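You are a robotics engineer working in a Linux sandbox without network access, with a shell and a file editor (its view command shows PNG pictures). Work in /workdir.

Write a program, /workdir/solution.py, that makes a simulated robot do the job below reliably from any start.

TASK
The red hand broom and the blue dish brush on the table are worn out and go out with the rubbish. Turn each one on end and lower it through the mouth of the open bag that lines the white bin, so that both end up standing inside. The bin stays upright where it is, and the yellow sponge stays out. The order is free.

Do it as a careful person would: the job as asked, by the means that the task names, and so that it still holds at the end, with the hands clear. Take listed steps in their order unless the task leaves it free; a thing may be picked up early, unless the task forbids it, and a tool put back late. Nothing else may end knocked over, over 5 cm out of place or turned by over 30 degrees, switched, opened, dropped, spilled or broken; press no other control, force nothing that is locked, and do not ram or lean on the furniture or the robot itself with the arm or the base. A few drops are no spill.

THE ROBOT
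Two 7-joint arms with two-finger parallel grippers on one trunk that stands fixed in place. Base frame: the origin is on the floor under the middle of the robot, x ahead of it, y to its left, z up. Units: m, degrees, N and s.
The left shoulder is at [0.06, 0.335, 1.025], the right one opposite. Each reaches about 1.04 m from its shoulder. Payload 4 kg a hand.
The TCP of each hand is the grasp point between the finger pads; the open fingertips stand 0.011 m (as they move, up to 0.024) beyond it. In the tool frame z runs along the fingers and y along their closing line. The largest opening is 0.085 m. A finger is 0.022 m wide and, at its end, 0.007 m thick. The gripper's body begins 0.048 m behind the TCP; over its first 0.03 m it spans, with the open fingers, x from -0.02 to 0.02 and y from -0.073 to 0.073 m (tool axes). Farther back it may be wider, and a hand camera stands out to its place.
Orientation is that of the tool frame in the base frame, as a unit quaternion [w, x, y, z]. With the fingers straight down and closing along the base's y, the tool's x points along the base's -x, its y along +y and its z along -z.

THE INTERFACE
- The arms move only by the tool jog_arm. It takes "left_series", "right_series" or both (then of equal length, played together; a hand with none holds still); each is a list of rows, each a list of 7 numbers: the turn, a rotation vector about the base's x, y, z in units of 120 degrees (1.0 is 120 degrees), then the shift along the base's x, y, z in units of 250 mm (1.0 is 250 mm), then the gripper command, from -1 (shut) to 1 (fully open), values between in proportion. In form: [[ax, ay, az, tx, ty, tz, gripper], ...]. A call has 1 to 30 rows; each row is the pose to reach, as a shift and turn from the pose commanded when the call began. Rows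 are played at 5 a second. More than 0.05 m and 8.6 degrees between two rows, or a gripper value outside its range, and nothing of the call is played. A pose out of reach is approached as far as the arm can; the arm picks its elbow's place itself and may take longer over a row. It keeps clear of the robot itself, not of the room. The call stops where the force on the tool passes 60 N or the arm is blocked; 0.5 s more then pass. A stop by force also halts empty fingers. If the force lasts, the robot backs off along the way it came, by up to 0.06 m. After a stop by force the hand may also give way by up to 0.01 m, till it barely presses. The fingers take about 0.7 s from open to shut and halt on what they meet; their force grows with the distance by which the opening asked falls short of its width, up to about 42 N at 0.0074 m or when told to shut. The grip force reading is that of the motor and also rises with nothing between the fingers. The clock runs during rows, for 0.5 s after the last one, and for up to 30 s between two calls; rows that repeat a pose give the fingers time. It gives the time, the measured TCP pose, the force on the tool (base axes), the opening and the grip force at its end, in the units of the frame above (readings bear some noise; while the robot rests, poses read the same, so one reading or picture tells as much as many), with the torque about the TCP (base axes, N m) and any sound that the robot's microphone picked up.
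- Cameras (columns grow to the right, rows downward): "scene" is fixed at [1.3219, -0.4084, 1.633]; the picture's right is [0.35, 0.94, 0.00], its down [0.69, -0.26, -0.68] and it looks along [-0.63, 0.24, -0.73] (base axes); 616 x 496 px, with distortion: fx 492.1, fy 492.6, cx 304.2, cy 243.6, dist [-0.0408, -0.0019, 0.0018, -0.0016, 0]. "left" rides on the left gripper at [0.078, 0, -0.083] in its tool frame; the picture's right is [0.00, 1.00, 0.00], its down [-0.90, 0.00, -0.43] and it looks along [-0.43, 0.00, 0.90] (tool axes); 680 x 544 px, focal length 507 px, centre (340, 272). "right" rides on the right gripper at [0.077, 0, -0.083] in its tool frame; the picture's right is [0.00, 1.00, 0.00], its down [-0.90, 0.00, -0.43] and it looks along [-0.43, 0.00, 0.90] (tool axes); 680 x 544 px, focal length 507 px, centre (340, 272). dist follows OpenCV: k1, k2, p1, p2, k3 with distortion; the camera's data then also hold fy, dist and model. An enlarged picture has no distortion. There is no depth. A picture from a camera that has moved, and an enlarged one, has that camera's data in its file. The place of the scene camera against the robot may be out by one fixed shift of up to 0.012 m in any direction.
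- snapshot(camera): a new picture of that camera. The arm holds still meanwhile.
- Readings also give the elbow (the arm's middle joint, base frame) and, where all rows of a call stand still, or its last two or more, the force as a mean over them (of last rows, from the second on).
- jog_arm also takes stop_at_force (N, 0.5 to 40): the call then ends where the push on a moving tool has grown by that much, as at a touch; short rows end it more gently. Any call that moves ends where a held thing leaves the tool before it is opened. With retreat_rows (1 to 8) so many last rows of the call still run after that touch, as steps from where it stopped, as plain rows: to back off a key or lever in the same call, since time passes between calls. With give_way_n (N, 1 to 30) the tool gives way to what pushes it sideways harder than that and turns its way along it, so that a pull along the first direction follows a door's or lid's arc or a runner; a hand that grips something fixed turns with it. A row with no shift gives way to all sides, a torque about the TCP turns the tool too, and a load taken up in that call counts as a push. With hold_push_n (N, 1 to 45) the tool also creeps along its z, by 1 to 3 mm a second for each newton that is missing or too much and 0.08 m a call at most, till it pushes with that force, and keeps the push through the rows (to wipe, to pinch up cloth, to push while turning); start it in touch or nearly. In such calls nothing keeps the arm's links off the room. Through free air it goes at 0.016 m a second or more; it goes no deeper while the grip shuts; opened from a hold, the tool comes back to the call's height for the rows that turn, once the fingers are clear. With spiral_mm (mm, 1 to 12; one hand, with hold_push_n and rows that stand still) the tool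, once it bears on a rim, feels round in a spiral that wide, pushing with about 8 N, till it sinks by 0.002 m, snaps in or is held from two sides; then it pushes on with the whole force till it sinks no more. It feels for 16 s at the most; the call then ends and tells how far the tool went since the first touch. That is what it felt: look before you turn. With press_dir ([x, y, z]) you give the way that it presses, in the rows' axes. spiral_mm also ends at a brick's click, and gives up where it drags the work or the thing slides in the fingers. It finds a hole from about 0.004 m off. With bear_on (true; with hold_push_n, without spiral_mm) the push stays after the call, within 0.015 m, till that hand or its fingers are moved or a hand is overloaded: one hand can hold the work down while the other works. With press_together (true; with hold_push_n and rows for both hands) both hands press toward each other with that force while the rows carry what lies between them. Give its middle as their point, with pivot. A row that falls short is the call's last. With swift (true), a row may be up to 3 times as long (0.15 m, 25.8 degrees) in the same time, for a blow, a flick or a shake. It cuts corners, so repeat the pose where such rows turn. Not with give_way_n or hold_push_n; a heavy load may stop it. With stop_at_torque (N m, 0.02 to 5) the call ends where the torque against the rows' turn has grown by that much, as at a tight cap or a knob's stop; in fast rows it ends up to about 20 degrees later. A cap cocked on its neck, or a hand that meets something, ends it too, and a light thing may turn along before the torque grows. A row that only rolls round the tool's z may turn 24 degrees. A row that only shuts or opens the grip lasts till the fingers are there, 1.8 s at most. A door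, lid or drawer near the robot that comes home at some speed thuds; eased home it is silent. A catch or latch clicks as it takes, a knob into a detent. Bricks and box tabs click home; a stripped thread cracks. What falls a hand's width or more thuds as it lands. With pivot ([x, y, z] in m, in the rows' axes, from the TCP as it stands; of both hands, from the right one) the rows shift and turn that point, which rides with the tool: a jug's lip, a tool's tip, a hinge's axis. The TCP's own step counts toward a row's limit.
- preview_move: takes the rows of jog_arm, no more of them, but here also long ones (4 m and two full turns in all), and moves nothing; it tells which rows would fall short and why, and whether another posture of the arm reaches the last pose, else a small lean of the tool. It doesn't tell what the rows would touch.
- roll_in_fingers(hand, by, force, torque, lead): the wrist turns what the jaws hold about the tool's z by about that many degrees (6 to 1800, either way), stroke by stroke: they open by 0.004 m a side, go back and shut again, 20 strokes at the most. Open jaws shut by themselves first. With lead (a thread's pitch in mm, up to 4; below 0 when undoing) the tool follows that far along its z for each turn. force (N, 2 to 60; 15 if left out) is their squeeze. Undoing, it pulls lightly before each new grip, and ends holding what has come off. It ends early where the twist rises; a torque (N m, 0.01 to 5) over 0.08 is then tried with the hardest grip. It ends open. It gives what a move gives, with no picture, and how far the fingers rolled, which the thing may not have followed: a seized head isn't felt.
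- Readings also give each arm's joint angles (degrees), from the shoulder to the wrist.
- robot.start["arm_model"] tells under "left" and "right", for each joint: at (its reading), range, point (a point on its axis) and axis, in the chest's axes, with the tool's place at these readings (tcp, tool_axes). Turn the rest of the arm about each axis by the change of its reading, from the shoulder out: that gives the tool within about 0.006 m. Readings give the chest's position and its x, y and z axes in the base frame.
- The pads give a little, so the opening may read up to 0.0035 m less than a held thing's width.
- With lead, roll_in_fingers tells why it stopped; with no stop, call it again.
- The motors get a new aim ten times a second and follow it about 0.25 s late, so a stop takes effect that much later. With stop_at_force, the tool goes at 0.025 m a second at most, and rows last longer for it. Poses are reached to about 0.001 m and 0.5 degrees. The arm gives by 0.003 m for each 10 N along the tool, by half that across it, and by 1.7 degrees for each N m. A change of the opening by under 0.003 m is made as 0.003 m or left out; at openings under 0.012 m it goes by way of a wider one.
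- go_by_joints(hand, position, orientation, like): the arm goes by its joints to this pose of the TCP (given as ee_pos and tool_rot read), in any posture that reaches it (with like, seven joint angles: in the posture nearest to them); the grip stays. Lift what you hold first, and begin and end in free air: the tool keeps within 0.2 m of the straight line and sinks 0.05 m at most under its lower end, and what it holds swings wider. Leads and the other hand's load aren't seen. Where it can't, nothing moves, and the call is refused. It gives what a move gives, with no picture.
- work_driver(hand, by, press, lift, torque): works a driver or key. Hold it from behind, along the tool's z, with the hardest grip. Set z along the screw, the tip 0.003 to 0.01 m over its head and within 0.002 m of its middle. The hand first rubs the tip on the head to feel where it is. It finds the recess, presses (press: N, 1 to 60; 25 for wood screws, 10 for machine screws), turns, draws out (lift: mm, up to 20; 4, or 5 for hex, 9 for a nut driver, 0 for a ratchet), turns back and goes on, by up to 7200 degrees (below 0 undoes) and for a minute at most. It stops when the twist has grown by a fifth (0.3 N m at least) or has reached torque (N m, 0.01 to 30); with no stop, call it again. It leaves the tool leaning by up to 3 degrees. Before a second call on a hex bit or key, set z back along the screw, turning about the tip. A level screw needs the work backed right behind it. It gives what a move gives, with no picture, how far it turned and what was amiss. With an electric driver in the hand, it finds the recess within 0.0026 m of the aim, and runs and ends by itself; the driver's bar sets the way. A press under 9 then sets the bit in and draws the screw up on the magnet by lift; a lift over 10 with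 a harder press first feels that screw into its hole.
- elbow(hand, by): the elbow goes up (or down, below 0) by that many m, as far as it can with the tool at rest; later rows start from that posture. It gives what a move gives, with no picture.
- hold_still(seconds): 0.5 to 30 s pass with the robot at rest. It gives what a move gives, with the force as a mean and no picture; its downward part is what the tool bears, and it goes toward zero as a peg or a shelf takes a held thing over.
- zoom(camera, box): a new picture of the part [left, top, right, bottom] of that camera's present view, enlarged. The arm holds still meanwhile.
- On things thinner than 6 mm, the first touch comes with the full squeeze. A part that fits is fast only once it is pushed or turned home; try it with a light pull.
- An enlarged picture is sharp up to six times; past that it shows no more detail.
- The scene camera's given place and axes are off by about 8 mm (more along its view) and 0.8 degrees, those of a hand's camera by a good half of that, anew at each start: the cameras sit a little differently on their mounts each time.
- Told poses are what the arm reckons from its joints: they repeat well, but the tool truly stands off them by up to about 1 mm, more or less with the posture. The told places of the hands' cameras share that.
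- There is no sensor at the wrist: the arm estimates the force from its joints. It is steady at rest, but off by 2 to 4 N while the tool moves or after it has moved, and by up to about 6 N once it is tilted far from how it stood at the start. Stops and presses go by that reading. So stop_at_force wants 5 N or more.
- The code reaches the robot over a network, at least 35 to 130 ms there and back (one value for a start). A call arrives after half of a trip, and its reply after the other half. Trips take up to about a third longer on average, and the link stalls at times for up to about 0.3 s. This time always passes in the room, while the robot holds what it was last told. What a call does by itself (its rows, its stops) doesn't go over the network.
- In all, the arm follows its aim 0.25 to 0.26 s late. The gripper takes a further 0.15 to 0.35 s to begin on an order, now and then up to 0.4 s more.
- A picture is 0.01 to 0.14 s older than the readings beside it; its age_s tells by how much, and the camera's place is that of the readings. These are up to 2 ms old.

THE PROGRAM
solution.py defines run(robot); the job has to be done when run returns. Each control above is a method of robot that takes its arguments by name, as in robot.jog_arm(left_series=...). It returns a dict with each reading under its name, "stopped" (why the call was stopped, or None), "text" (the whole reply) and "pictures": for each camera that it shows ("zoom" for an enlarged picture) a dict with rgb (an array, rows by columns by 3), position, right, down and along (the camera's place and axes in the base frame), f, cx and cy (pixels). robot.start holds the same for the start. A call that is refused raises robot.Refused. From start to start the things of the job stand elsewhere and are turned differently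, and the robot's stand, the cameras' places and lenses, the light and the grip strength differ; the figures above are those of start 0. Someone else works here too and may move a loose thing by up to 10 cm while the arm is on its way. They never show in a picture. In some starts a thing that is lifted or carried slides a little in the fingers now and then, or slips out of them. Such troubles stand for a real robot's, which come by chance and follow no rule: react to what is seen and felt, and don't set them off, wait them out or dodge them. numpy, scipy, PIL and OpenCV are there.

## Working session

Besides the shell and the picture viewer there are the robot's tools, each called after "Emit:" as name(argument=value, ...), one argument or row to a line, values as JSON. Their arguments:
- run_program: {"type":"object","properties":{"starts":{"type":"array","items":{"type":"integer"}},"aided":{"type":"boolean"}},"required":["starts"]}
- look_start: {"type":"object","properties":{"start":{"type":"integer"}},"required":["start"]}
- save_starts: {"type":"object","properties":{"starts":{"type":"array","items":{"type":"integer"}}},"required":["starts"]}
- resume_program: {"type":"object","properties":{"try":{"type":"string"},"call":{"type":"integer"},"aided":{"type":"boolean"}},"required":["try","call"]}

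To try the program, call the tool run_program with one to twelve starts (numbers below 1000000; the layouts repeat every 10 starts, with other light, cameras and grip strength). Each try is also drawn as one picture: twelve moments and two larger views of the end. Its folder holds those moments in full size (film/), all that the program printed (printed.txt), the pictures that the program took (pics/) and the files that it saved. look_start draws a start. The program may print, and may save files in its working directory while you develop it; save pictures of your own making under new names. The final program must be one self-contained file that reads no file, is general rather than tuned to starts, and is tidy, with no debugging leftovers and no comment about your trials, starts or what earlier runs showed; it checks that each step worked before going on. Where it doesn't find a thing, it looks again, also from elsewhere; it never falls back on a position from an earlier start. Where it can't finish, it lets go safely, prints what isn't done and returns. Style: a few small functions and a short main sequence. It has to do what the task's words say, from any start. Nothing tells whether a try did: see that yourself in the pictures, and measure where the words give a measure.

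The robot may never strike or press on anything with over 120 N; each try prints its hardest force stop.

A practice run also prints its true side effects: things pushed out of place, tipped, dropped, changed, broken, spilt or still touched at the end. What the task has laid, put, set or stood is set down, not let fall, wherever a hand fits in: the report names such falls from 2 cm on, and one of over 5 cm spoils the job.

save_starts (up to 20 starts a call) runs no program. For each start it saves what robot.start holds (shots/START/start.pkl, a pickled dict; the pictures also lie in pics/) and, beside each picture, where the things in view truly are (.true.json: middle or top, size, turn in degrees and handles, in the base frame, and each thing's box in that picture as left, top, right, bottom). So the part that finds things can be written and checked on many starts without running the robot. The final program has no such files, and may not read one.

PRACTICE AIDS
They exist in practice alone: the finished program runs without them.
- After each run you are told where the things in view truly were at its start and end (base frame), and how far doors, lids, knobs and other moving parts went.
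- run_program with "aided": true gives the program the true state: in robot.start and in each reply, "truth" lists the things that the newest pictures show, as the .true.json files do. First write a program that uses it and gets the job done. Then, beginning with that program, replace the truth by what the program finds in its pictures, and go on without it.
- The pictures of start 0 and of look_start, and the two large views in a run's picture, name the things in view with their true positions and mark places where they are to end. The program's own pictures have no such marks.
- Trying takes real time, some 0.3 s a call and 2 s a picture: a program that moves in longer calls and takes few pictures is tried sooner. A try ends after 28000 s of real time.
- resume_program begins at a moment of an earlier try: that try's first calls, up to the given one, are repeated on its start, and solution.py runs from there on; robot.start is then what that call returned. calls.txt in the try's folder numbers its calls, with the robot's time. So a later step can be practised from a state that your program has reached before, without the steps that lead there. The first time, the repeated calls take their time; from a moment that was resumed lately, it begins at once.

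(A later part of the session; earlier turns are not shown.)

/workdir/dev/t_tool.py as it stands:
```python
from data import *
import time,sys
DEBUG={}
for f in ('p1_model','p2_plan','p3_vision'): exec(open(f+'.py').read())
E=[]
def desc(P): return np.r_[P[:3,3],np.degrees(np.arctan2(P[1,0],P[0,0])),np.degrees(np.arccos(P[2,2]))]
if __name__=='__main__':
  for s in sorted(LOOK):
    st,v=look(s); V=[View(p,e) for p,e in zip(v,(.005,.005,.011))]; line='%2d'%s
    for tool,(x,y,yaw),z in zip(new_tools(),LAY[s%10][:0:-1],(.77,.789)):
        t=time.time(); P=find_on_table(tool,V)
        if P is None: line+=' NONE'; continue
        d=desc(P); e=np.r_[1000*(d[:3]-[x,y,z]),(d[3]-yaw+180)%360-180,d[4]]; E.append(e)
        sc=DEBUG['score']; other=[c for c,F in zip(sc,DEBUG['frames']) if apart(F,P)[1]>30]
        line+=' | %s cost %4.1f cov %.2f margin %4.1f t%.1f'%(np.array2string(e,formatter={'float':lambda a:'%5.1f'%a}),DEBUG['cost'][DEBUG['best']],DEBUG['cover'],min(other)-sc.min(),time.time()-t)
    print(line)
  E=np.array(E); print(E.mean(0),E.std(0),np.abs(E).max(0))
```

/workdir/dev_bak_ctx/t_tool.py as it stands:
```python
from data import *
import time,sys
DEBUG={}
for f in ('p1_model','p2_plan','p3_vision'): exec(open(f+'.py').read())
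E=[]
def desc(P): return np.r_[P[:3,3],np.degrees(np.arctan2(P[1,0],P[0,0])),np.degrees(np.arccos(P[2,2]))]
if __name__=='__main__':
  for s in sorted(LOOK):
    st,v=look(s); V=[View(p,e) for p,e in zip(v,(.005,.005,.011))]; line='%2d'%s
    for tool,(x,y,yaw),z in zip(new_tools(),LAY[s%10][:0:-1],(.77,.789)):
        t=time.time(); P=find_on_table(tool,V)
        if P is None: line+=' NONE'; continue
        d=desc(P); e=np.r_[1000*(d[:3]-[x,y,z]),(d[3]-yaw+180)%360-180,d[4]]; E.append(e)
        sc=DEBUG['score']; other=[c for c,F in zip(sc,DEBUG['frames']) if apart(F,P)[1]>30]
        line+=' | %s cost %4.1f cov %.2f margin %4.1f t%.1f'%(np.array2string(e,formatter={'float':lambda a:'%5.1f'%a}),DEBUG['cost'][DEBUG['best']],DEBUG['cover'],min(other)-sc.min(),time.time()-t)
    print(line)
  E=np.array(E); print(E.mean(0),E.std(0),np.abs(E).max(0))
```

```bash
cd /workdir; cat dev/p3_vision.py dev/p4_rig.py dev/dbg.py
```

```text
# ---------------------------------------------------------------- seeing

CLEAR = 12      # the least contrast at which the bin counts as found


class View:
    """A picture as log tones, freed of distortion; `error` is how far its camera may sit off (m)."""

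    def __init__(self, picture, error, shift=0.0):
        lens = np.array([[picture["f"], 0, picture["cx"]], [0, picture.get("fy", picture["f"]), picture["cy"]], [0, 0, 1]])
        rgb = cv2.undistort(np.ascontiguousarray(picture["rgb"]), lens, np.array(picture.get("dist", np.zeros(5)), float))
        self.tones = np.log(cv2.GaussianBlur(rgb.astype(np.float32), (0, 0), 0.9) + 3)
        self.matrix = lens @ np.array([picture["right"], picture["down"], picture["along"]])
        self.position, self.error = np.array(picture["position"]) + shift, error

    def doubt(self, point):
        """How far off a point may appear (m)."""
        return np.hypot(self.error, 0.008 * np.linalg.norm(point - self.position))

    def sample(self, image, points):
        """What the image holds where the points appear; nan outside it."""
        u, v, depth = np.moveaxis((points[..., :3] - self.position) @ self.matrix.T, -1, 0)
        u, v = (np.rint(w / np.maximum(depth, 1e-3)).astype(int) for w in (u, v))
        seen = (depth > 0.01) & (u >= 0) & (v >= 0) & (u < image.shape[1]) & (v < image.shape[0])
        return np.where(seen, image[v * seen, u * seen], np.nan)

    def rays(self, pixels):
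        rays = np.insert(np.asarray(pixels, float), 2, 1, -1) @ np.linalg.inv(self.matrix).T
        return rays / np.linalg.norm(rays, axis=-1, keepdims=True)

    def on_level(self, pixels, height):
        rays = self.rays(pixels)
        return self.position + rays * (height - self.position[2]) / np.minimum(rays[..., 2:], -1e-3)


def camera_shift(sights):
    """How far a hand's camera sits off its told place (tool frame), from views of its open fingertips."""
    y, tip = 0.0427, 0.0097
    edges = [(np.linspace((0.011, y + 0.002, tip), (0.011, y + 0.0055, tip), 5), (1, 0, 0.7)),
             (np.linspace((0.007, y, tip), (-0.007, y, tip), 6), (0, -1, 0)),
             (np.linspace((-0.011, y, tip - 0.005), (-0.011, y, -0.012), 6), (0, -1, 0)),
             (np.linspace((0.011, y + 0.007, tip - 0.002), (0.011, y + 0.007, tip - 0.006), 3), (0, 1, 0))]
    sides = np.array([np.vstack([(edge + np.multiply(normal, step)) * [1, side, 1] for edge, normal in edges for side in (1, -1)])
                      for step in (1, -1)])
    edge, normal = sides.mean(0), (sides[0] - sides[1]) / 2
    shift = np.zeros(3)
    for step, count in ((0.0014, 15), (0.0005, 5)):
        shifts = shift + step * np.array(list(product(range(-count, count + 1), repeat=3)))
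        scores = -(shifts ** 2).sum(-1) / 0.015 ** 2
        for (view, hand), channel in product(sights, (0, 2)):
            outside, inside = (view.sample(view.tones[..., channel], placed(hand, edge + side * 0.8 * step * normal) - (shifts @ hand[:3, :3].T)[:, None])
                               for side in (1, -1))
            scores = scores + np.nansum(np.minimum(np.abs(outside - inside), 0.3), -1)
        shift = shifts[scores.argmax()]
    return shift


def rim_line(offset):
    """Points round the bin's mouth, that far outside its inner edge, in the bin's frame."""
    half, radius = MOUTH - CORNER, CORNER + offset
    quarter = [(x, half[1] + radius) for x in np.linspace(0.01, half[0], 5)] + [half + 0.707 * radius] \
        + [(half[0] + radius, y) for y in np.linspace(0.01, half[1], 4)]
    return np.insert(np.vstack([np.multiply(quarter, signs) for signs in product((1, -1), repeat=2)]), 2, RIM_Z, 1)


def cuff_contrast(views, places):
    """How well the bag's dark cuff shows if the bin stands at x, y, heading."""
    frames = pose(places * [1, 1, 0], euler("Z", places[:, 2]))
    inner, cuff, outer = (placed(frames, rim_line(CUFF * share)).astype(np.float32) for share in (-0.5, 0.5, 1.5))
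    total = 0
    for view in views:
        inside, dark, outside = (view.sample(view.tones[..., 0], line) for line in (inner, cuff, outer))
        near_side = ((inner - cuff) * (cuff - view.position)).sum(-1) > 0
        steps = np.clip([outside - dark, (inside - dark) * near_side], 0, 0.35)
        total = total + np.nansum(steps, (0, -1)) * 0.0045 / view.doubt(cuff.mean((0, 1)))
    return total


def find_bin(views, middle=(0.83, 0), reach=(0.28, 0.5)):
    """The bin's pose and how clearly it shows."""
    places = np.array(list(product(*(np.arange(m - r, m + r, 0.012) for m, r in zip(middle, reach)), range(0, 180, 10))))
    scores = cuff_contrast(views, places)
    place = places[scores.argmax()]
    for steps in ((0.004, 0.004, 2.5), (0.003, 0.003, 1.2)):
        places = place + np.array(list(product(range(-5, 6), repeat=3))) * steps
        scores = cuff_contrast(views, places)
        place = np.average(places, 0, (scores / max(scores.max(), 1e-9)) ** 12 + 1e-9)
    return pose(place * [1, 1, 0], euler("Z", place[2])), scores.max()


def patches(view, colour, dim=False):
    """The mask of a colour, and the outlines of its largest patches. In a dim place, dark parts need less of the colour."""
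    r, g, b = np.moveaxis(view.tones, -1, 0)
    green = g - np.maximum(r, b)
    tint = {"blue": b - r - 2 * excess(green), "red": 0.75 * (r - g - 0.7 * excess(g - b)), "green": 1.5 * green}[colour]
    contrast = cv2.morphologyEx(cv2.blur(tint, (3, 3)), cv2.MORPH_TOPHAT, np.ones((101, 101)))
    contrast[dim & (g < cv2.blur(g, (41, 41)))] *= 1.75
    core = cv2.erode(tint, np.ones((3, 3)))
    sure = (core > max(0.29, 0.6 * core.max())) | ((core > 0) & (contrast > 1.1))
    likely = (tint > max(0.16, 0.4 * core.max())) | ((tint > -0.4) & (contrast > 0.72))
    _, labels = cv2.connectedComponents(cv2.morphologyEx(np.uint8(likely), cv2.MORPH_CLOSE, np.ones((5, 5))))
    mask = np.uint8(np.isin(labels, labels[sure]) & (labels > 0))
    close_up = cv2.dilate(cv2.distanceTransform(mask, cv2.DIST_L2, 3), np.ones((201, 201))) > 32
    mask = np.where(close_up, cv2.morphologyEx(mask, cv2.MORPH_OPEN, np.ones((17, 17))), mask)
    outlines = sorted(cv2.findContours(mask, cv2.RETR_EXTERNAL, cv2.CHAIN_APPROX_NONE)[0], key=len, reverse=True)
    size = np.array(mask.shape[::-1])
    outlines = [line[((line > 2) & (line < size - 3)).all(-1)] for line in outlines[:5]]
    return mask, [line for line in outlines if len(line) > 24]


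def behind_bristles(tool, balls, sight):
    """Which balls of the plastic the bristles hide from an eye that lies that way (tool's frame)."""
    ahead = balls[..., :3] + 0.018 * sight / np.linalg.norm(sight, axis=-1, keepdims=True)
    return gap_between(np.insert(ahead, 3, 0, -1), tool.bristles) < 0


def sightings(tool, views, wanted, dim=False):
    """The views that show the tool's colour, each with its mask and the wanted outlines."""
    found = [(view, *patches(view, tool.colour, dim)) for view in views]
    found = [(view, mask, [line for line in lines if wanted(view, line)]) for view, mask, lines in found]
    return [sighting for sighting in found if sighting[2]]


def through_mouth(view, line, bin_pose):
    return view.position[2] > RIM_Z and np.median(beyond_lining(view.on_level(line, RIM_Z), bin_pose)) < 0.005


def passes_by(point, view, line):
    return np.linalg.norm(np.cross(point - view.position, view.rays(line)), axis=-1).min() < 0.15


def fit_tool(tool, seen, guesses, gap=None, propped=False):
    """The pose in which the tool matches its outlines best, or None if too little of it shows there.

    A guess is a pose, a frame in which it may shift and turn, by about how much (m, degrees), and a handicap.
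    For a tool at rest, `gap` tells the room that balls have: it cannot go through a wall and, if propped, its top is at one.
    A tool in the hand is half hidden and glares, so there the close view counts for less."""
    if not seen or not guesses:
        return None
    seen = [(view, mask, np.vstack(lines)) for view, mask, lines in seen]
    guesses, centres, spread, handicap = map(np.array, zip(*guesses))
    rays = np.array([view.rays(line[np.linspace(0, len(line) - 1, 70).astype(int)]) for view, _, line in seen])
    eyes = np.array([view.position for view, _, _ in seen])
    play = np.array([[view.doubt(guesses[0, :3, 3])] for view, _, _ in seen])
    trust, ragged = (np.maximum(0.6, 0.0028 / play), 0.35) if gap else (0.6, 0.7)
    weights = np.minimum([[len(line) / 400] for _, _, line in seen], trust)
    relative = np.linalg.inv(centres) @ guesses

    def unpack(p):
        step = p[..., :6] * spread
        frames = centres @ pose(step[..., :3], euler("ZYX", step[..., 5], step[..., 4], step[..., 3])) @ relative
        return frames, p[..., 6:].reshape(p.shape[:-1] + (-1, 3)) * play

    def misfit(p, scale):
        frames, shifts = unpack(p)
        turn, balls = frames[..., :3, :3], tool.plastic
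        along = rays @ turn[..., None, :, :]
        feet = ((eyes + shifts - frames[..., None, :3, 3]) @ turn)[..., None, :]
        feet = feet - (feet * along).sum(-1, keepdims=True) * along
        squares = (balls[:, :3] ** 2).sum(-1) - 2 * feet[0] @ balls[:, :3].T - (along[0] @ balls[:, :3].T) ** 2
        nearest = balls[(np.sqrt(excess(squares + (feet[0] ** 2).sum(-1, keepdims=True))) - balls[:, 3]).argmin(-1)]
        gaps = np.linalg.norm(np.cross(nearest[..., :3] - feet, along), axis=-1) - nearest[..., 3]
        inside = np.where(behind_bristles(tool, nearest, -along[0]), ragged, 0.7)
        parts = [weights * gaps / np.hypot(gaps, scale) * np.where(gaps < 0, inside, 1), p]
        if propped:
            balls = placed(frames, tool.balls)
            parts.append(300 * (gap(balls) + np.max(balls[..., 2], -1, keepdims=True) - balls[..., 2]).min(-1))
        return joined(*parts)

    p = np.zeros((len(guesses), 6 + 3 * len(seen)))
    for scale in (0.025, 0.008, 0.003):
        p, cost = descend(lambda p: misfit(p, scale), p, rounds=9)
    frames, shifts = unpack(p)
    shown = np.array([view.sample(mask, placed(frames, tool.plastic)[..., :3] - shift[:, None])
                      for (view, mask, _), shift in zip(seen, np.moveaxis(shifts, 1, 0))])
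    hidden = np.array([behind_bristles(tool, tool.plastic, placed(np.linalg.inv(frames), eye) - tool.plastic[:, :3]) for eye in eyes])
    agreed = np.where(hidden, 0.8 * (shown >= 0), shown > 0).max(0).mean(-1)
    missing = (weights ** 2 * ((shown == 0) & ~hidden).mean(-1)).sum(0)
    score = cost + handicap - 15 * agreed + 6 * missing
    if gap:
        balls = placed(frames, tool.balls)
        score += 200 * excess(-0.025 - np.minimum(gap(balls), gap_between(balls, np.insert(eyes, 3, 0.08, 1))).min(-1))
        score += sum(4 * (np.abs(balls - placed(miss, tool.balls)).max((1, 2)) < 0.012) for miss in tool.misses)
    best = score.argmin()
    cover = (shown[:, best] > 0).any(0).mean()
    DEBUG.update(cost=cost, score=score, cover=cover, best=best, frames=frames, p=p)
    return frames[best] if cover > 0.3 else None


def lying_guess(frame, handicap):
    return frame, pose(frame[:3, 3], euler("Z", place_of(frame)[2])), (0.03, 0.1, 0.001, 5, 0.5, 40), handicap


def last_seen_guess(tool):
    if tool.propped():
        return lying_guess(tool.pose, 1)
    return lying_guess(min(tool.rests(), key=lambda rest: apart(rest, tool.pose)[1]), -3)


def lying_guesses(tool, view, line):
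    """The tool along a patch on the table, in each way it can lie, with either of its ends at either end of the patch."""
    for roll in tool.rolls:
        rest = tool.rest(roll)
        x, _, z, _ = placed(rest, tool.plastic).T
        points = view.on_level(line, z.mean())[:, :2]
        middle = points.mean(0)
        direction = np.linalg.svd(points - middle, full_matrices=False)[2][0]
        for (dx, dy), end in product((direction, -direction), (min, max)):
            spot = pose([*middle, 0], euler("Z", np.degrees(np.arctan2(dy, dx))))
            yield lying_guess(spot @ pose([0.95 * end((points - middle) @ (dx, dy)) - end(x), 0, 0]) @ rest, roll != 0)


def standing_guesses(tool, spot, headings, leans, handicap=0):
    """The tool on end at a spot, where it may swing about its foot."""
    for angles in product(headings, leans, (0, 120, 240)):
        frame = spot @ pose(turn=euler("ZYX", *angles))
        frame = raised(frame, BOTTOM_Z - lowest(placed(frame, tool.balls)))
        foot = min(placed(frame, tool.balls), key=lambda ball: ball[2])
        yield frame, pose(foot[:3]), (0.07, 0.07, 0.004, 25, 25, 90), handicap


def find_on_table(tool, views, bin_pose):
    """Where the tool lies or stands on the table or leans on the bin, or None; where it was last seen is the likeliest place."""
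    seen = sightings(tool, views, lambda view, line: not through_mouth(view, line, bin_pose))
    guesses = [] if tool.pose is None else [last_seen_guess(tool)]
    for view, line in [(view, line) for view, _, lines in seen for line in lines[:2]]:
        low, high = (view.on_level(line, TABLE_Z + height).mean(0) for height in (0.02, 0.12))
        if on_table(low):
            guesses += lying_guesses(tool, view, line)
        if beyond_lining(high, bin_pose) < 0.15:
            dx, dy, _ = bin_pose[:3, 3] - high
            guesses += standing_guesses(tool, pose(high), [np.degrees(np.arctan2(dy, dx))], (110, -70), 4)
        elif on_table(high):
            guesses += standing_guesses(tool, pose(high), [0], (90,), 4)
    found = fit_tool(tool, seen, guesses, lambda balls: gap_to_bin(balls, bin_pose))
    return found if found is not None and on_table(found[:3, 3]) else None


def find_in_hand(tool, views, hand, held):
    """The tool's pose in the frame of the hand, where the pads may have rolled it or let it slide or swing; or None."""
    pivot = pose(min(tool.plastic[:, :3], key=lambda point: np.linalg.norm(placed(held, point))) * [1, 0, 1])
    squaring = (np.degrees(np.arctan2(held[1, 2], held[1, 1])) + np.arange(0, 360, 90)) % 360 - 180
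    slides = [slide for slide in 0.022 * np.r_[-5:0, 1:6] if abs(pivot[0, 3] - slide) < 0.125]
    changes = [*product((0, -20, 20, -45, 45), (0, *squaring), [0]), *product([0], [0], slides)]
    guesses = [(hand @ pose(turn=euler("Y", swing)) @ held @ pivot @ pose([slide, 0, 0], euler("X", roll)) @ np.linalg.inv(pivot),
                hand, (0.008, 0.001, 0.008, 4, 15, 4), abs(swing) / 7 + (roll / 60) ** 2 + 8 * bool(slide))
               for swing, roll, slide in changes]
    found = fit_tool(tool, sightings(tool, views, partial(passes_by, (hand @ held)[:3, 3])), guesses)
    return None if found is None else np.linalg.inv(hand) @ found


def find_in_bin(tool, views, bin_pose):
    """Where the tool stands or lies in the bin, or None."""
    seen = sightings(tool, views, lambda view, line: through_mouth(view, line, bin_pose), dim=True)
    guesses = list(standing_guesses(tool, bin_pose, (35, 145, 215, 325), (110, 140, 168, -70)))
    found = fit_tool(tool, seen, guesses, lambda balls: gap_to_bin(balls, bin_pose, "inside"), tool.leans)
    return found if found is not None and beyond_lining(placed(found, tool.balls), bin_pose).max() < 0.025 else None


def find_sponge(views):
    """Balls round the sponge's green top, or None."""
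    for view in sorted(views, key=lambda v: v.error):
        for line in patches(view, "green")[1][:1]:
            points = view.on_level(line[::len(line) // 10], TABLE_Z + 0.03)
            middle = points.mean(0)
            if on_table(middle) and 0.06 < np.ptp(points, axis=0).max() < 0.15:
                return np.insert(middle + 0.8 * (points - middle) - 0.01 * UP, 3, 0.01, 1)
    return None


# ---------------------------------------------------------------- moving

class Rig:
    """The robot with its newest readings."""

    def __init__(self, robot):
        self.robot, self.state = robot, dict(robot.start)
        self.arms = [Arm(hand, robot.start) for hand in HANDS]
        self.command, self.shifts = dict.fromkeys(HANDS, 1.0), {}

    def call(self, control, **arguments):
        try:
            reply = getattr(self.robot, control)(**arguments)
        except self.robot.Refused as refusal:
            raise Trouble(f"{control} was refused: {refusal}") from refusal
        self.state.update(reply)
        return reply

    def picture(self, camera):
        return self.call("snapshot", camera=camera)["pictures"][camera]

    def calibrate(self, arm, start_pose):
        """Learns where the hand's camera sits, from the open fingers before two backgrounds."""
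        pictures = self.robot.start["pictures"][arm.hand], self.picture(arm.hand)
        self.shifts[arm] = camera_shift([(View(picture, 0), hand) for picture, hand in zip(pictures, (start_pose, self.tool(arm)))])

    def look(self):
        shifts = {arm.hand: self.tool(arm)[:3, :3] @ shift for arm, shift in self.shifts.items()}
        return [View(self.picture(camera), error, shifts.get(camera, 0.0)) for camera, error in CAMERAS.items()]

    def tool(self, arm):
        w, x, y, z = self.state[f"{arm.hand}_tool_rot"]
        return pose(self.state[f"{arm.hand}_ee_pos"], Rotation.from_quat([x, y, z, w]).as_matrix())

    def joints(self, arm):
        return np.array(self.state[f"{arm.hand}_joint angles"])

    def holding(self, arm):
        return self.command[arm.hand] < 0 and 0.005 < self.state[f"{arm.hand}_grip_width"] < 0.045 \
            and self.state[f"{arm.hand}_gripper_force"] > 5

    def fingers(self, arm, opening):
        command = 2 * opening / WIDEST - 1
        if command != self.command[arm.hand]:
            self.command[arm.hand] = command
            self.call("jog_arm", **{f"{arm.hand}_series": [[0.0] * 6 + [command]] * 3})

    def glide(self, arm, poses, pace=1.0, **options):
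        """Moves through the poses in straight lines; gives the reason if the arm was stopped."""
        poses = list(poses)
        for _ in range(20):
            origin = here = self.tool(arm)
            rows = []
            while poses and len(rows) < 20:
                distance, angle = apart(here, poses[0])
                steps = max(1, int(np.ceil(max(distance / 0.04, angle / 8) / pace)))
                turn = Rotation.from_matrix(poses[0][:3, :3] @ here[:3, :3].T).as_rotvec() / steps
                here = pose(here[:3, 3] + (poses[0] - here)[:3, 3] / steps, Rotation.from_rotvec(turn).as_matrix() @ here[:3, :3])
                turned = Rotation.from_matrix(here[:3, :3] @ origin[:3, :3].T).as_rotvec(degrees=True)
                rows.append(np.r_[turned / 120, (here - origin)[:3, 3] / 0.25, self.command[arm.hand]].tolist())
                poses = poses[1:] if steps == 1 else poses
            stopped = self.call("jog_arm", **{f"{arm.hand}_series": rows}, **options)["stopped"]
            if stopped:
                return stopped
            distance, angle = apart(self.tool(arm), here)
            if distance > 0.02 or angle > 8:
                return f"fell short by {distance:.3f} m and {angle:.0f} degrees"
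            if not poses:
                break
        return None

    def take_posture(self, arm, q):
        """Swings the elbow to where it was planned, if the arm has chosen another place for it and there is a way."""
        if np.abs(self.joints(arm) - q).max() > 15:
            target = arm.reach(q)[0]
            x, y, z, w = Rotation.from_matrix(target[:3, :3]).as_quat().tolist()
            with suppress(Trouble):
                self.call("go_by_joints", hand=arm.hand, position=target[:3, 3].tolist(), orientation=[w, x, y, z], like=q.tolist())

    def move(self, arm, poses, pace=0.6, **options):
        """A glide that has to get there."""
        stopped = self.glide(arm, poses, pace, **options)
        if stopped:
            raise Trouble(f"the {arm.hand} arm stopped: {stopped}")

    def travel(self, arm, q, room, load=None):
        """Takes the arm through free air to a posture."""
        path = plan_route(arm, self.joints(arm), q, room, load)
        for part in (path[2:13:2], path[14::2]):
            self.move(arm, arm.reach(part)[0], 1.0)
            self.take_posture(arm, part[-1])
        if load is not None and not self.holding(arm):
            raise Trouble(f"the {arm.hand} hand lost its load")


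# ======== debug tail
import pickle, time, traceback
np.set_printoptions(precision=3, suppress=True, linewidth=200)
DEBUG = {}; TRUTH = {}; G = {'n': 0, 'rig': None, 'k': 0}
NAME = {'dish brush': 'dish brush', 'hand broom': 'hand brush'}
LOG = open('log.txt', 'w'); NOTES = []; _print = print
def log(*a):
    _print('[%3d %5.1f]' % (G['n'], G['rig'].state['time_s']), *a, file=LOG, flush=True)
def print(*a): log('PRINT', *a); NOTES.append('%d:%s' % (G['n'], ' '.join(map(str, a))[:70]))
_call = Rig.call
def call(self, control, **kw):
    G['rig'] = self; rep = _call(self, control, **kw); G['n'] += 1
    for t in rep.get('truth', []):
        if 'centre' in t:
            old = TRUTH.get(t['name'])
            if old and t['name'] in ('rubbish bin', 'sponge') and np.abs(np.subtract(old['centre'], t['centre'])).max() > 0.0015: print('!! MOVED', t['name'], old['centre'], t['centre'], t['yaw'], t['tilt'])
            TRUTH[t['name']] = dict(t, at=G['n'])
    if rep.get('stopped'): log('stopped:', control, rep['stopped'][:90], [(rep.get(h + '_ee_pos'), rep.get(h + '_wrist_force')) for h in HANDS if h + '_series' in kw])
    if 'sound' in rep.get('text', '').lower(): log('SOUND', [l for l in rep['text'].split('\n') if 'sound' in l.lower()])
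    return rep
Rig.call = call
_View = View.__init__
def vinit(self, *a): _View(self, *a); self.raw = a
View.__init__ = vinit
def d3(P): return '%s yaw %4.0f tilt %3.0f lean %2.0f' % (P[:3, 3], place_of(P)[2], np.degrees(np.arccos(np.clip(P[2, 2], -1, 1))), np.degrees(np.arccos(abs(P[2, 0]))))
def versus(tool, P):
    t = TRUTH.get(NAME[tool.name]); fresh = t and t['at'] > G['n'] - 3
    if P is None: return 'NONE cover %.2f' % DEBUG.get('cover', -1) + (' truth %s' % t['centre'] if fresh else '')
    other = [c for c, F in zip(DEBUG['score'], DEBUG['frames']) if apart(F, P)[1] > 30] or [99]
    s = d3(P) + ' cost %.0f cov %.2f marg %.1f' % (DEBUG['cost'][DEBUG['best']], DEBUG['cover'], min(other) - DEBUG['score'].min())
    if fresh:
        e = (1000 * (P[:3, 3] - t['centre'])).round().astype(int)
        s += ' | err %s true yaw %.0f tilt %.0f%s' % (e, t['yaw'], t['tilt'], ' !!ERR' if np.abs(e).max() > 15 else '')
    return s
def keep(kind, tool, views, *args):
    G['k'] += 1; t = TRUTH.get(NAME[tool.name])
    if G.get('aided'): pickle.dump((kind, tool.name, [v.raw for v in views], args, t if t and t['at'] > G['n'] - 3 else None), open('fit_%02d_%s.pkl' % (G['k'], kind), 'wb'))
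_t, _h, _b, _fb, _pi, _pt, _pe = find_on_table, find_in_hand, find_in_bin, find_bin, plan_insertion, plan_relaying, plan_end_grasp
def find_on_table(tool, views, *a):
    P = _t(tool, views, *a); keep('table', tool, views, *a); log(G['k'], 'table', tool.name, versus(tool, P)); return P
def find_in_hand(tool, views, hand, held):
    H = _h(tool, views, hand, held); keep('hand', tool, views, hand, held); r = G['rig'].state
    al = lambda H: 'alpha %.0f tcp %s' % (np.degrees(np.arctan2(H[0, 0], H[2, 0])), (1000 * np.linalg.inv(H)[:3, 3]).round())
    log(G['k'], 'hand', al(held), '->', 'None' if H is None else al(H), 'w', [(r[h + '_grip_width'], r[h + '_gripper_force']) for h in HANDS if G['rig'].command[h] < -0.9], versus(tool, None if H is None else hand @ H)); return H
def find_in_bin(tool, views, *a):
    P = _b(tool, views, *a); keep('bin', tool, views, *a); log(G['k'], 'inbin', tool.name, versus(tool, P)); return P
def find_bin(views, *a):
    B, c = _fb(views, *a); t = TRUTH.get('rubbish bin')
    log('bin', len(views), np.array(place_of(B)), 'clarity %.0f' % c, '' if not t else 'err %s %.1f' % ((1000 * (B[:2, 3] - t['centre'][:2])).round(), (place_of(B)[2] - t['yaw'] + 90) % 180 - 90)); return B, c
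def plan_insertion(arm, tool, held, B, contents, *a):
    path, drop, cost = _pi(arm, tool, held, B, contents, *a); F, body = arm.body(path, RELEASE); load = placed(F @ held, tool.balls)
    log('insertion', arm.hand, 'drop %.3f cost %.3f gaps %.3f %.3f cont %.3f' % (drop, cost, gap_to_bin(body, B, 'wall').min(), gap_to_bin(load, B, 'wall').min(), gap_between(np.concatenate([body, load], -2), contents).min()), 'q', path[-1].round().astype(int), 'corner', DEBUG['corner'], 'foot', placed(F[-1] @ held, (0.13, 0, 0.01))[0, :2], 'z %.3f' % F[-1][2, 3], 'tilt %.0f' % np.degrees(np.arccos((F[-1] @ held)[2, 2]))); return path, drop, cost
def plan_relaying(*a):
    r = _pt(*a); log('relaying', len(a[2]), r and (r[0].hand, r[1][:3, 3], r[3][:3, 3])); return r
_pd = plan_dragging
def plan_dragging(arm, *a):
    r = _pd(arm, *a); log('dragging', arm.hand, r and (r[0][:3, 3], r[0][:3, 2], r[2][:2, 3])); return r
_fingers = Rig.fingers
def fingers(self, arm, opening):
    def tr():
        if G['aided']: self.call('snapshot', camera='scene'); self.call('snapshot', camera=arm.hand); return {k[:4]: (t['centre'], t['yaw'], t['tilt'], t.get('handles')) for k, t in TRUTH.items() if 'brush' in k and t['at'] > G['n'] - 2 and t['centre'][2] > 0.792}
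    if opening == RELEASE and G.get('verbose'): log('release at', self.tool(arm)[:3, 3], 'F', self.state[arm.hand + '_wrist_force'], tr())
    _fingers(self, arm, opening)
    if opening == RELEASE and G.get('verbose'): log('released', tr())
Rig.fingers = fingers
_run = run
def run(robot):
    G['aided'] = 'truth' in robot.start
    for t in robot.start.get('truth', []):
        if 'centre' in t: TRUTH[t['name']] = dict(t, at=0)
    G['verbose'] = True
    try: _run(robot)
    finally: _print(' | '.join(NOTES))
    log('END', {k: (t['centre'], t['tilt'], t.get('handles')) for k, t in TRUTH.items() if 'brush' in k}, 'cpu %.0f' % time.process_time())
```

```bash
cd /workdir/dev; ls; cat relset.py; cat t_ins5.py; cat t_ins6.py; cat sim2.py | head -120
```

```text
a1.py
a1head.py
a2.py
a3.py
a4.py
bak044
base.py
build.sh
c1.py
c2.py
cam.py
data.py
dbg.py
e1.py
e2.py
feas.py
final_040.py
final_044.py
fits.py
lays.py
mm.py
mont.py
old1
old_p1.py
old_p2.py
p1_model.py
p2_plan.py
p3_vision.py
p4_rig.py
p5_job.py
rels.py
relset.py
runpics.py
s_cal.py
s_drop.py
s_fit.py
s_lik.py
s_rel.py
s_rel2.py
s_rel3.py
s_shape.py
s_shape2.py
shape.py
sim.py
sim2.py
slips.py
spy.py
t_51.py
t_60.py
t_all.py
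t_alpha.py
t_ax.py
t_bin.py
t_cal.py
t_cal2.py
t_cls.py
t_de.py
t_dead.py
t_eval.py
t_hand.py
t_hand2.py
t_inb2.py
t_inb3.py
t_inbin.py
t_ins.py
t_ins2.py
t_ins3.py
t_ins4.py
t_ins5.py
t_ins6.py
t_mc.py
t_plan.py
t_r60.py
t_rake.py
t_rake2.py
t_rec.py
t_route.py
t_sc.py
t_sl2.py
t_slide.py
t_some.py
t_stand.py
t_sw.py
t_tab.py
t_tool.py
t_watch.py
v_bare.py
v_mask.py
x_drag.py
x_fall.py
x_lift.py
x_reach.py
x_stress.py
x_where.py
import glob,re,numpy as np
from fits import *
def full(c,yaw,tilt,h):
    "pose from centre, heading of x, tilt of z and handle point"
    d=np.subtract(h[0],c); best=None
    for pitch in np.arange(30,90.01,.5):
      for yw in (yaw,):
        R=euler('ZYX',yw,pitch,np.arange(0,360,2.))
        e=np.linalg.norm(R@np.array([-.065,0,-.006])-d,axis=-1)*1000+abs(np.degrees(np.arccos(R[:,2,2]))-tilt)
        k=e.argmin()
        if best is None or e[k]<best[0]: best=(e[k],R[k])
    return pose(c,best[1]),best[0]
def cases():
  out=[]
  for f in sorted(glob.glob('/workdir/runs/*/log.txt')):
    L=open(f).read().split('\n')
    for i,l in enumerate(L):
        if 'release at' not in l or '{' not in l: continue
        try:
            a=eval(l[l.index('{'):]); b=eval(L[i+1][L[i+1].index('{'):]); n=[x for x in L[:i] if ' table ' in x][-1]
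            if 'dish' not in n: continue
            B=[x for x in L[:i] if '] bin ' in x][0]; bx,by,yaw=map(float,re.search(r'\[([^\]]*)\] clar',B).group(1).split()); e=re.search(r'err \[([^\]]*)\]',B)
            if e: ex,ey=map(float,e.group(1).split()); bx-=ex/1000; by-=ey/1000
            Bp=np.linalg.inv(pose([bx,by,0],euler('Z',yaw)))
            P,e=full(*a['dish']); ins=[x for x in L[i:] if 'inbin dish' in x]
            end=eval(re.search(r'END (\{.*\})',[x for x in L if 'END' in x][0]).group(1))['dish brush']
            out.append((f[14:-8].replace('start',''),Bp@P,placed(Bp,end[0])[0],placed(Bp,end[2][0])[0],e))
        except Exception as ex: pass
  return out
if __name__=='__main__':
  C=cases()
  for n,P,c,h,e in C:
    foot=placed(P,(.12,0,0))[0]; top=placed(P,(-.1,0,0))[0]
    print(n,'foot',(1000*foot[:2]).round(),'top',(1000*top[:2]).round(),'bristles %4.0f'%np.degrees(np.arctan2(-P[1,2],-P[0,2])),'fwd %3.0f side %3.0f'%(np.degrees(np.arcsin(P[2,2])),np.degrees(np.arcsin(P[2,1]))),'-> c',(1000*c[:2]).round(),'h',(1000*h[:2]).round(),'z %.3f'%c[2],'e %.0f'%e)
  pickle.dump(C,open('/tmp/rel.pkl','wb'))
from t_tool import *
from multiprocessing import Pool
from scipy.special import expit
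def risk(foot,lean):
    C=np.array(list(product((1,-1),repeat=2))); return (expit(C*lean/.022).prod(-1)*expit((np.linalg.norm(C*(.11,.075)-foot,axis=-1)-.146)/.009)).sum()
def stance(tool,P,B):
    head,tail=tool.balls[:,0].max(),tool.balls[:,0].min(); f,t=placed(np.linalg.inv(B)@P,[(head,0,.01),(tail,0,.01+tool.poise*(head-tail))]); return f[:2],((t-f)/(head-tail))[:2]
def show(a,tool,held,B,cont,label):
    t=time.time(); path,drop,cost=plan_insertion(a,tool,held,B,cont); t=time.time()-t; F,body=a.body(path,RELEASE); load=placed(F@held,tool.balls); P=F[-1]@held
    f,l=stance(tool,P,B); rs=[risk(*stance(tool,F[-1]@pose(turn=euler('Y',d))@held,B)) for d in(-5,0,5)]; early=risk(*stance(tool,F[-2]@held,B))
    return '%s %-5s drop %2.0f cost %.3f gaps %2.0f %2.0f foot %4.0f %4.0f lean %5.1f %5.1f fwd %3.0f side %3.0f risk %s early %2.0f step %2.0f t %.1f'%(label,a.hand,1000*drop,cost,1000*gap_to_bin(body,B,'wall').min(),1000*gap_to_bin(load,B,'wall').min(),*1000*f,*np.degrees(l),np.degrees(np.arcsin(P[2,2])),np.degrees(np.arcsin(P[2,1])),(100*np.array(rs)).round().astype(int),100*early,np.abs(np.diff(path,axis=0)).max(),t)
def one(c):
    i,h,sw,roll=c; st,v=look(i); x,y,yaw=LAY[i][0]; B=pose([x,y,0],euler('Z',yaw)); d=new_tools()[0]; d.pose=pose([.7,0,0])@d.rest(roll); H=pose(turn=euler('Y',sw))@np.linalg.inv(end_grasps(d)[0])@d.pose
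    return show(Arm(HANDS[h],st),d,H,B,np.zeros((0,4)),'L%d sw%3d r%4d'%(i,sw,roll))
if __name__=='__main__':
    C=eval(sys.argv[1]); print('\n'.join(Pool(2).map(one,list(C))))
from t_ins5 import *
import re
if __name__=='__main__':
    SW=eval(sys.argv[1]); rows=eval(sys.argv[2]); print(' '*10,''.join('%-17d'%(43-s) for s in SW))
    with Pool(2) as P:
        for i,h,roll in rows:
            R=P.map(one,[(i,h,s,roll) for s in SW]); out=''
            for r in R:
                m=re.search(r'drop +(-?\d+) cost (\S+) gaps +(-?\d+) .*fwd +(-?\d+).*risk \[ *(\d+) +(\d+) +(\d+)\]',r).groups(); out+='%2s%% g%2s d%2s f%-3s '%(m[5],m[2],m[0],m[3])
            print('L%d %s %4d'%(i,'lr'[h],roll),out)
from sim import *
def world2(name,B=None,extra='',mu=.6,solref='0.012 0.55'):
    m,d=world(name,B,mu=mu,solref=solref,extra=extra,binmu=.25); return m,d
def slip(md,P,hand,R,v=np.zeros(3),T=2.):
    """P tool pose, hand pose. Either falls at once or swings about the closing line first."""
    m,d=md; mujoco.mj_resetData(m,d); b=m.nbody-1; mass=m.body_mass[b]
    d.qpos[:3]=P[:3,3]; d.qpos[3:]=np.roll(Rotation.from_matrix(P[:3,:3]).as_quat(),1); d.qvel[:3]=v
    tau=R.uniform(.05,.3) if R.random()<.35 else 0
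    pts=[hand[:3,3]+s*.03*hand[:3,1] for s in(1,-1)]; loc=[P[:3,:3].T@(p-P[:3,3]) for p in pts]; prev=None
    for k in range(int(tau/.002)):
        mujoco.mj_forward(m,d); Rm=d.xmat[b].reshape(3,3); F=np.zeros(6); cur=[d.xpos[b]+Rm@l for l in loc]
        for i,(p,c) in enumerate(zip(pts,cur)):
            vel=(c-prev[i])/.002 if prev else v; f=mass*(3000*(p+v*k*.002-c)-12*(vel-v)); F[:3]+=f; F[3:]+=np.cross(c-d.xipos[b],f)
        prev=cur; d.xfrc_applied[b]=F; mujoco.mj_step(m,d)
    d.xfrc_applied[:]=0; mujoco.mj_forward(m,d)
    g=-UP+hand[2,1]*hand[:3,1]; g/=np.linalg.norm(g); j=mass*(R.uniform(0,.25)*g+.04*R.standard_normal(3))/.002
    d.xfrc_applied[b]=np.r_[j,np.cross(hand[:3,3]-d.xipos[b],j)]; mujoco.mj_step(m,d); d.xfrc_applied[:]=0
    mujoco.mj_step(m,d,int(T/.002)); return pose(d.qpos[:3].copy(),Rotation.from_quat(np.roll(d.qpos[3:],-1)).as_matrix())
def held_of(tool):
    tool.pose=tool.rest(0); return np.linalg.inv(end_grasps(tool)[0])@tool.pose
if __name__=='__main__':
  R=np.random.default_rng(0)
  for tool,name in zip(new_tools(),('dish','broom')):
    md=world2(name); H=held_of(tool)
    for down in (0,25,45,65,80,90):
      s=''
      for h in (.03,.1,.2,.36):
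        D=[]
        for _ in range(70):
            P=pose(turn=euler('YX',down,R.uniform(-25,25))); P=raised(P,TABLE_Z+h-lowest(placed(P,tool.balls))); D.append(slip(md,P,P@np.linalg.inv(H),R)[:2,3]*100)
        D=np.array(D); s+=' | back %3.0f+-%2.0f (%2.0f) side %2.0f (%2.0f)'%(-D[:,0].mean(),D[:,0].std(),np.percentile(-D[:,0],95),D[:,1].std(),np.percentile(abs(D[:,1]),95))
      print(name[:4],'%2d'%down,s)
```

```bash
cd /workdir/dev; export OMP_NUM_THREADS=1 OPENBLAS_NUM_THREADS=1; timeout 500 python3 relset.py; cat s_rel3.py; cat sim.py
```

```text
023_0 foot [ 48. -11.] top [ 71. -37.] bristles  -41 fwd   9 side  -1 -> c [ 78. -38.] h [ 98. -55.] z 0.877 e 1
023_1 foot [ 23. -13.] top [ 49. -35.] bristles  -33 fwd   9 side  -1 -> c [ 64. -43.] h [ 91. -62.] z 0.873 e 1
023_2 foot [-44.   3.] top [-58. -20.] bristles -141 fwd   7 side   2 -> c [  0. -31.] h [ 57. -52.] z 0.810 e 1
023_4 foot [39. -2.] top [ 76. -35.] bristles  -33 fwd  13 side  -2 -> c [ 68. -47.] h [ 92. -63.] z 0.873 e 1
023_5 foot [-48.  -1.] top [-76. -30.] bristles -144 fwd  10 side   2 -> c [-75. -37.] h [-94. -58.] z 0.875 e 1
023_7 foot [  5. -24.] top [ 30. -41.] bristles  -28 fwd   8 side  -1 -> c [ 57. -25.] h [ 87. -36.] z 0.872 e 1
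028_1 foot [ -1. -53.] top [ 43. -27.] bristles -145 fwd -13 side   1 -> c [ 5. -2.] h [59. 29.] z 0.796 e 1
028_2 foot [-28. -45.] top [-82. -22.] bristles  -17 fwd -15 side   2 -> c [-7. -9.] h [-59.  27.] z 0.802 e 1
029_0 foot [ 50. -12.] top [ 69. -34.] bristles  -31 fwd   7 side  -3 -> c [  2. -50.] h [-55. -65.] z 0.820 e 1
029_1 foot [  2. -18.] top [ 35. -36.] bristles  -35 fwd  10 side   1 -> c [ 55. -30.] h [ 87. -40.] z 0.872 e 0
029_13 foot [ 5. 17.] top [-47.  46.] bristles   -2 fwd -14 side   7 -> c [-61.  43.] h [-90.  60.] z 0.858 e 1
029_7 foot [-36. -27.] top [ -1. -45.] bristles  -35 fwd  10 side   1 -> c [ 33. -49.] h [ 75. -62.] z 0.862 e 1
029_8 foot [46.  3.] top [67. 28.] bristles   39 fwd   8 side   1 -> c [88. 54.] h [103.  67.] z 0.868 e 1
037_0 foot [29.  3.] top [ 73. -39.] bristles  -35 fwd  16 side  -2 -> c [ 69. -32.] h [ 94. -52.] z 0.873 e 1
037_1 foot [-36. -17.] top [ 17. -38.] bristles  -42 fwd  14 side   5 -> c [  2. -33.] h [ 60. -52.] z 0.824 e 1
037_13 foot [ 33. -17.] top [66. 19.] bristles   39 fwd  12 side   2 -> c [65. 32.] h [90. 57.] z 0.870 e 1
037_17 foot [-18.  -8.] top [ 27. -33.] bristles  -35 fwd  13 side   1 -> c [ 0. -4.] h [ 56. -36.] z 0.801 e 1
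037_2 foot [13.  7.] top [-28. -19.] bristles -135 fwd  12 side  -3 -> c [-39. -38.] h [-78. -59.] z 0.862 e 0
037_7 foot [-60. -24.] top [-11. -45.] bristles  -44 fwd  13 side   5 -> c [ -0. -39.] h [ 57. -55.] z 0.827 e 1
037_8 foot [ 44. -26.] top [73. 30.] bristles  -72 fwd -12 side  11 -> c [77. 31.] h [97. 55.] z 0.861 e 1
037_9 foot [58. -7.] top [78. 40.] bristles  -84 fwd -12 side   6 -> c [84. 43.] h [99. 63.] z 0.865 e 1
039_1 foot [-23.   7.] top [-19. -44.] bristles  -57 fwd  12 side  -6 -> c [-69. -19.] h [-88. -53.] z 0.854 e 1
039_17 foot [-21.   7.] top [-18. -39.] bristles  -52 fwd  10 side  -7 -> c [ -5. -55.] h [ -5. -67.] z 0.870 e 1
039_2 foot [32. -6.] top [ 14. -11.] bristles -114 fwd   3 side  -4 -> c [70. 38.] h [92. 60.] z 0.861 e 1
039_27 foot [-27.  -2.] top [-25. -47.] bristles  -53 fwd  10 side  -7 -> c [-18. -57.] h [-19. -70.] z 0.870 e 1
039_7 foot [-22.   6.] top [-17. -49.] bristles  -51 fwd  12 side  -8 -> c [-77. -37.] h [-98. -57.] z 0.861 e 1
045_60 foot [27.  5.] top [ 66. -31.] bristles  -40 fwd  14 side  -0 -> c [ 66. -32.] h [ 90. -56.] z 0.872 e 1
056_60 foot [33. -4.] top [ 85. -21.] bristles  -12 fwd  14 side  -1 -> c [ 67. -46.] h [ 91. -63.] z 0.872 e 1
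056_61 foot [23. -9.] top [ 65. -44.] bristles  -25 fwd  14 side  -3 -> c [ 65. -41.] h [ 91. -60.] z 0.874 e 1
056_62 foot [39.  2.] top [86. 18.] bristles   38 fwd  12 side  -4 -> c [69. 42.] h [94. 60.] z 0.873 e 0
056_68 foot [43. -4.] top [85. -9.] bristles   99 fwd  -3 side -11 -> c [80. -6.] h [93. -7.] z 0.870 e 0
057_60 foot [28. -1.] top [ 84. -20.] bristles  -18 fwd  16 side   0 -> c [ 64. -45.] h [ 90. -62.] z 0.872 e 1
057_61 foot [ 22. -11.] top [ 67. -32.] bristles  -25 fwd  13 side   0 -> c [ 62. -42.] h [ 89. -60.] z 0.873 e 1
057_63 foot [34.  8.] top [83. 25.] bristles   33 fwd  13 side  -3 -> c [66. 61.] h [90. 71.] z 0.864 e 1
057_64 foot [34. -6.] top [ 80. -24.] bristles  -18 fwd  13 side  -0 -> c [ 67. -46.] h [ 91. -62.] z 0.872 e 1
057_65 foot [-32.  -3.] top [-84. -26.] bristles -136 fwd  14 side  -5 -> c [-67. -44.] h [-92. -62.] z 0.873 e 0
057_69 foot [30.  4.] top [79. 19.] bristles   32 fwd  13 side  -3 -> c [66. 44.] h [91. 62.] z 0.873 e 1
058_27 foot [ 19. -11.] top [ 64. -36.] bristles  -15 fwd  13 side  -3 -> c [ 62. -41.] h [ 91. -58.] z 0.873 e 1
058_5 foot [-39.  -5.] top [-84. -27.] bristles -150 fwd  13 side  -1 -> c [-67. -43.] h [-92. -62.] z 0.873 e 0
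058_65 foot [-35.  -4.] top [-86. -26.] bristles -147 fwd  14 side  -2 -> c [-66. -48.] h [-91. -64.] z 0.872 e 1
058_7 foot [ 17. -16.] top [ 57. -44.] bristles  -29 fwd  13 side  -1 -> c [ 61. -45.] h [ 89. -61.] z 0.873 e 0
059_2 foot [-31.  -3.] top [-79. -21.] bristles -143 fwd  13 side  -4 -> c [-63. -41.] h [-91. -62.] z 0.872 e 1
059_5 foot [-34.  -0.] top [-83. -25.] bristles -146 fwd  14 side  -2 -> c [-65. -46.] h [-91. -63.] z 0.872 e 1
059_6 foot [32. -9.] top [ 81. -28.] bristles  -19 fwd  14 side  -0 -> c [ 65. -47.] h [ 90. -63.] z 0.872 e 1
059_67 foot [  6. -15.] top [-51. -46.] bristles  114 fwd  -1 side  17 -> c [  8. -13.] h [-47. -44.] z 0.794 e 1
from s_rel import *
W=[world('dish',B,mu=mu,bd=bd,solref=sr) for mu in(.15,.2) for bd in(200,600) for sr in('0.02 1','0.006 1')]
def score(foot,dirn,lean,n=40):
    return np.mean([drop(W[k%8],stand(np.add(foot,R.normal(size=2)*.004).clip(-1,(.077,.042)),dirn+R.normal()*12,lean+R.normal()*1.5,R.uniform(0,360)),T=2.5)[2,3]>.845 for k in range(n)])
J=[((.055,.019),45),((.065,.03),45),((.055,.019),10),((.055,.019),80),((.028,.004),0),((.028,.004),45),((.028,.004),90),((.04,.02),45),((.04,.02),90),((0,.02),90),((.07,0),0),((.07,0),70)]
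for foot,dirn in J[int(sys.argv[1])::2]: print(foot,dirn,[round(float(score(foot,dirn,l)),2) for l in(8,11,14,17)],flush=True)
from fits import *
import mujoco
def geoms(name,bristle_density):
    cap=lambda a,b,r:'<geom type="capsule" fromto="%g %g %g %g %g %g" size="%g" density="900"/>'%(*a,*b,r)
    if name=='dish':
        k=[(-.116,0,-.011),(-.05,0,-.004),(0,0,.006),(.05,0,.014),(.09,0,.012)]
        return ''.join(cap(a,b,r) for a,b,r in zip(k,k[1:],(.0095,.009,.007,.007)))+'<geom type="cylinder" pos=".1 0 .012" size=".022 .0072" density="900"/><geom type="cylinder" pos=".1 0 -.0075" size=".025 .012" density="%g"/>'%bristle_density
    return cap((-.131,0,.028),(-.01,0,.021),.0105)+'<geom type="box" pos=".06 0 .015" size=".081 .017 .008" density="900"/><geom type="box" pos=".062 0 -.016" size=".078 .018 .023" density="%g"/>'%bristle_density
def world(name,B=None,mu=.6,bd=250,solref='0.02 1',extra='',roll=.0001,dim=3,binmu=None):
    walls=''
    if B is not None:
        a=np.degrees(np.arctan(.028/.356)); w=''
        for h,l,rot in ((.117,.096,0),(.117,.096,180),(.082,.131,90),(.082,.131,270)):
            w+='<body euler="0 0 %d"><geom type="box" pos="%g 0 .18" euler="0 %g 0" size=".004 %g .18"/></body>'%(rot,h+.004,a,l)
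        for sx,sy in product((1,-1),repeat=2):
            w+='<body pos="%g %g 0" euler="0 0 %g"><geom type="box" pos=".004 0 .18" euler="0 %g 0" size=".004 .018 .18"/></body>'%(sx*(.117-.011),sy*(.082-.011),np.degrees(np.arctan2(sy,sx)),a*1.41)
        walls='<body pos="%g %g .75" euler="0 0 %g"><geom type="box" pos="0 0 -.006" size=".105 .07 .01"/>%s</body>'%(*place_of(B),w)
    if binmu: walls=walls.replace('<geom ','<geom priority="1" friction="%g .005 .0001" '%binmu)
    x='<mujoco><option timestep=".002" cone="elliptic" impratio="5"/><default><geom friction="%g .005 %g" solref="%s" condim="%d"/></default><worldbody><geom type="plane" pos="0 0 .75" size="3 3 .1"/>%s%s<body><freejoint/>%s</body></worldbody></mujoco>'%(mu,roll,solref,dim,walls,extra,geoms(name,bd))
    m=mujoco.MjModel.from_xml_string(x); return m,mujoco.MjData(m)
def drop(md,P,v=np.zeros(6),T=3):
    m,d=md; mujoco.mj_resetData(m,d); d.qpos[:3]=P[:3,3]; d.qpos[3:]=np.roll(Rotation.from_matrix(P[:3,:3]).as_quat(),1); d.qvel[:]=v
    mujoco.mj_step(m,d,int(T/.002)); return pose(d.qpos[:3].copy(),Rotation.from_quat(np.roll(d.qpos[3:],-1)).as_matrix())
if __name__=='__main__':
  R=np.random.default_rng(0)
  for name in('dish','broom'):
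   for bd in (100,300,900):
    for sr in('0.02 1','0.004 1'):
      md=world(name,bd=bd,solref=sr); E=np.array([drop(md,pose([0,0,.75+.35],Rotation.random(rng=R).as_matrix())) for _ in range(40)])
      t=np.degrees(np.arccos(E[:,2,2])); u,c=np.unique((t/6).round()*6,return_counts=True)
      print(name,bd,sr,'com',md[0].body_ipos[-1],'scatter %.3f'%np.sqrt((E[:,:2,3]**2).mean()),[(int(a),int(b),round(float(E[np.abs(t-a)<=3,2,3].mean()),3)) for a,b in zip(u,c)])
```

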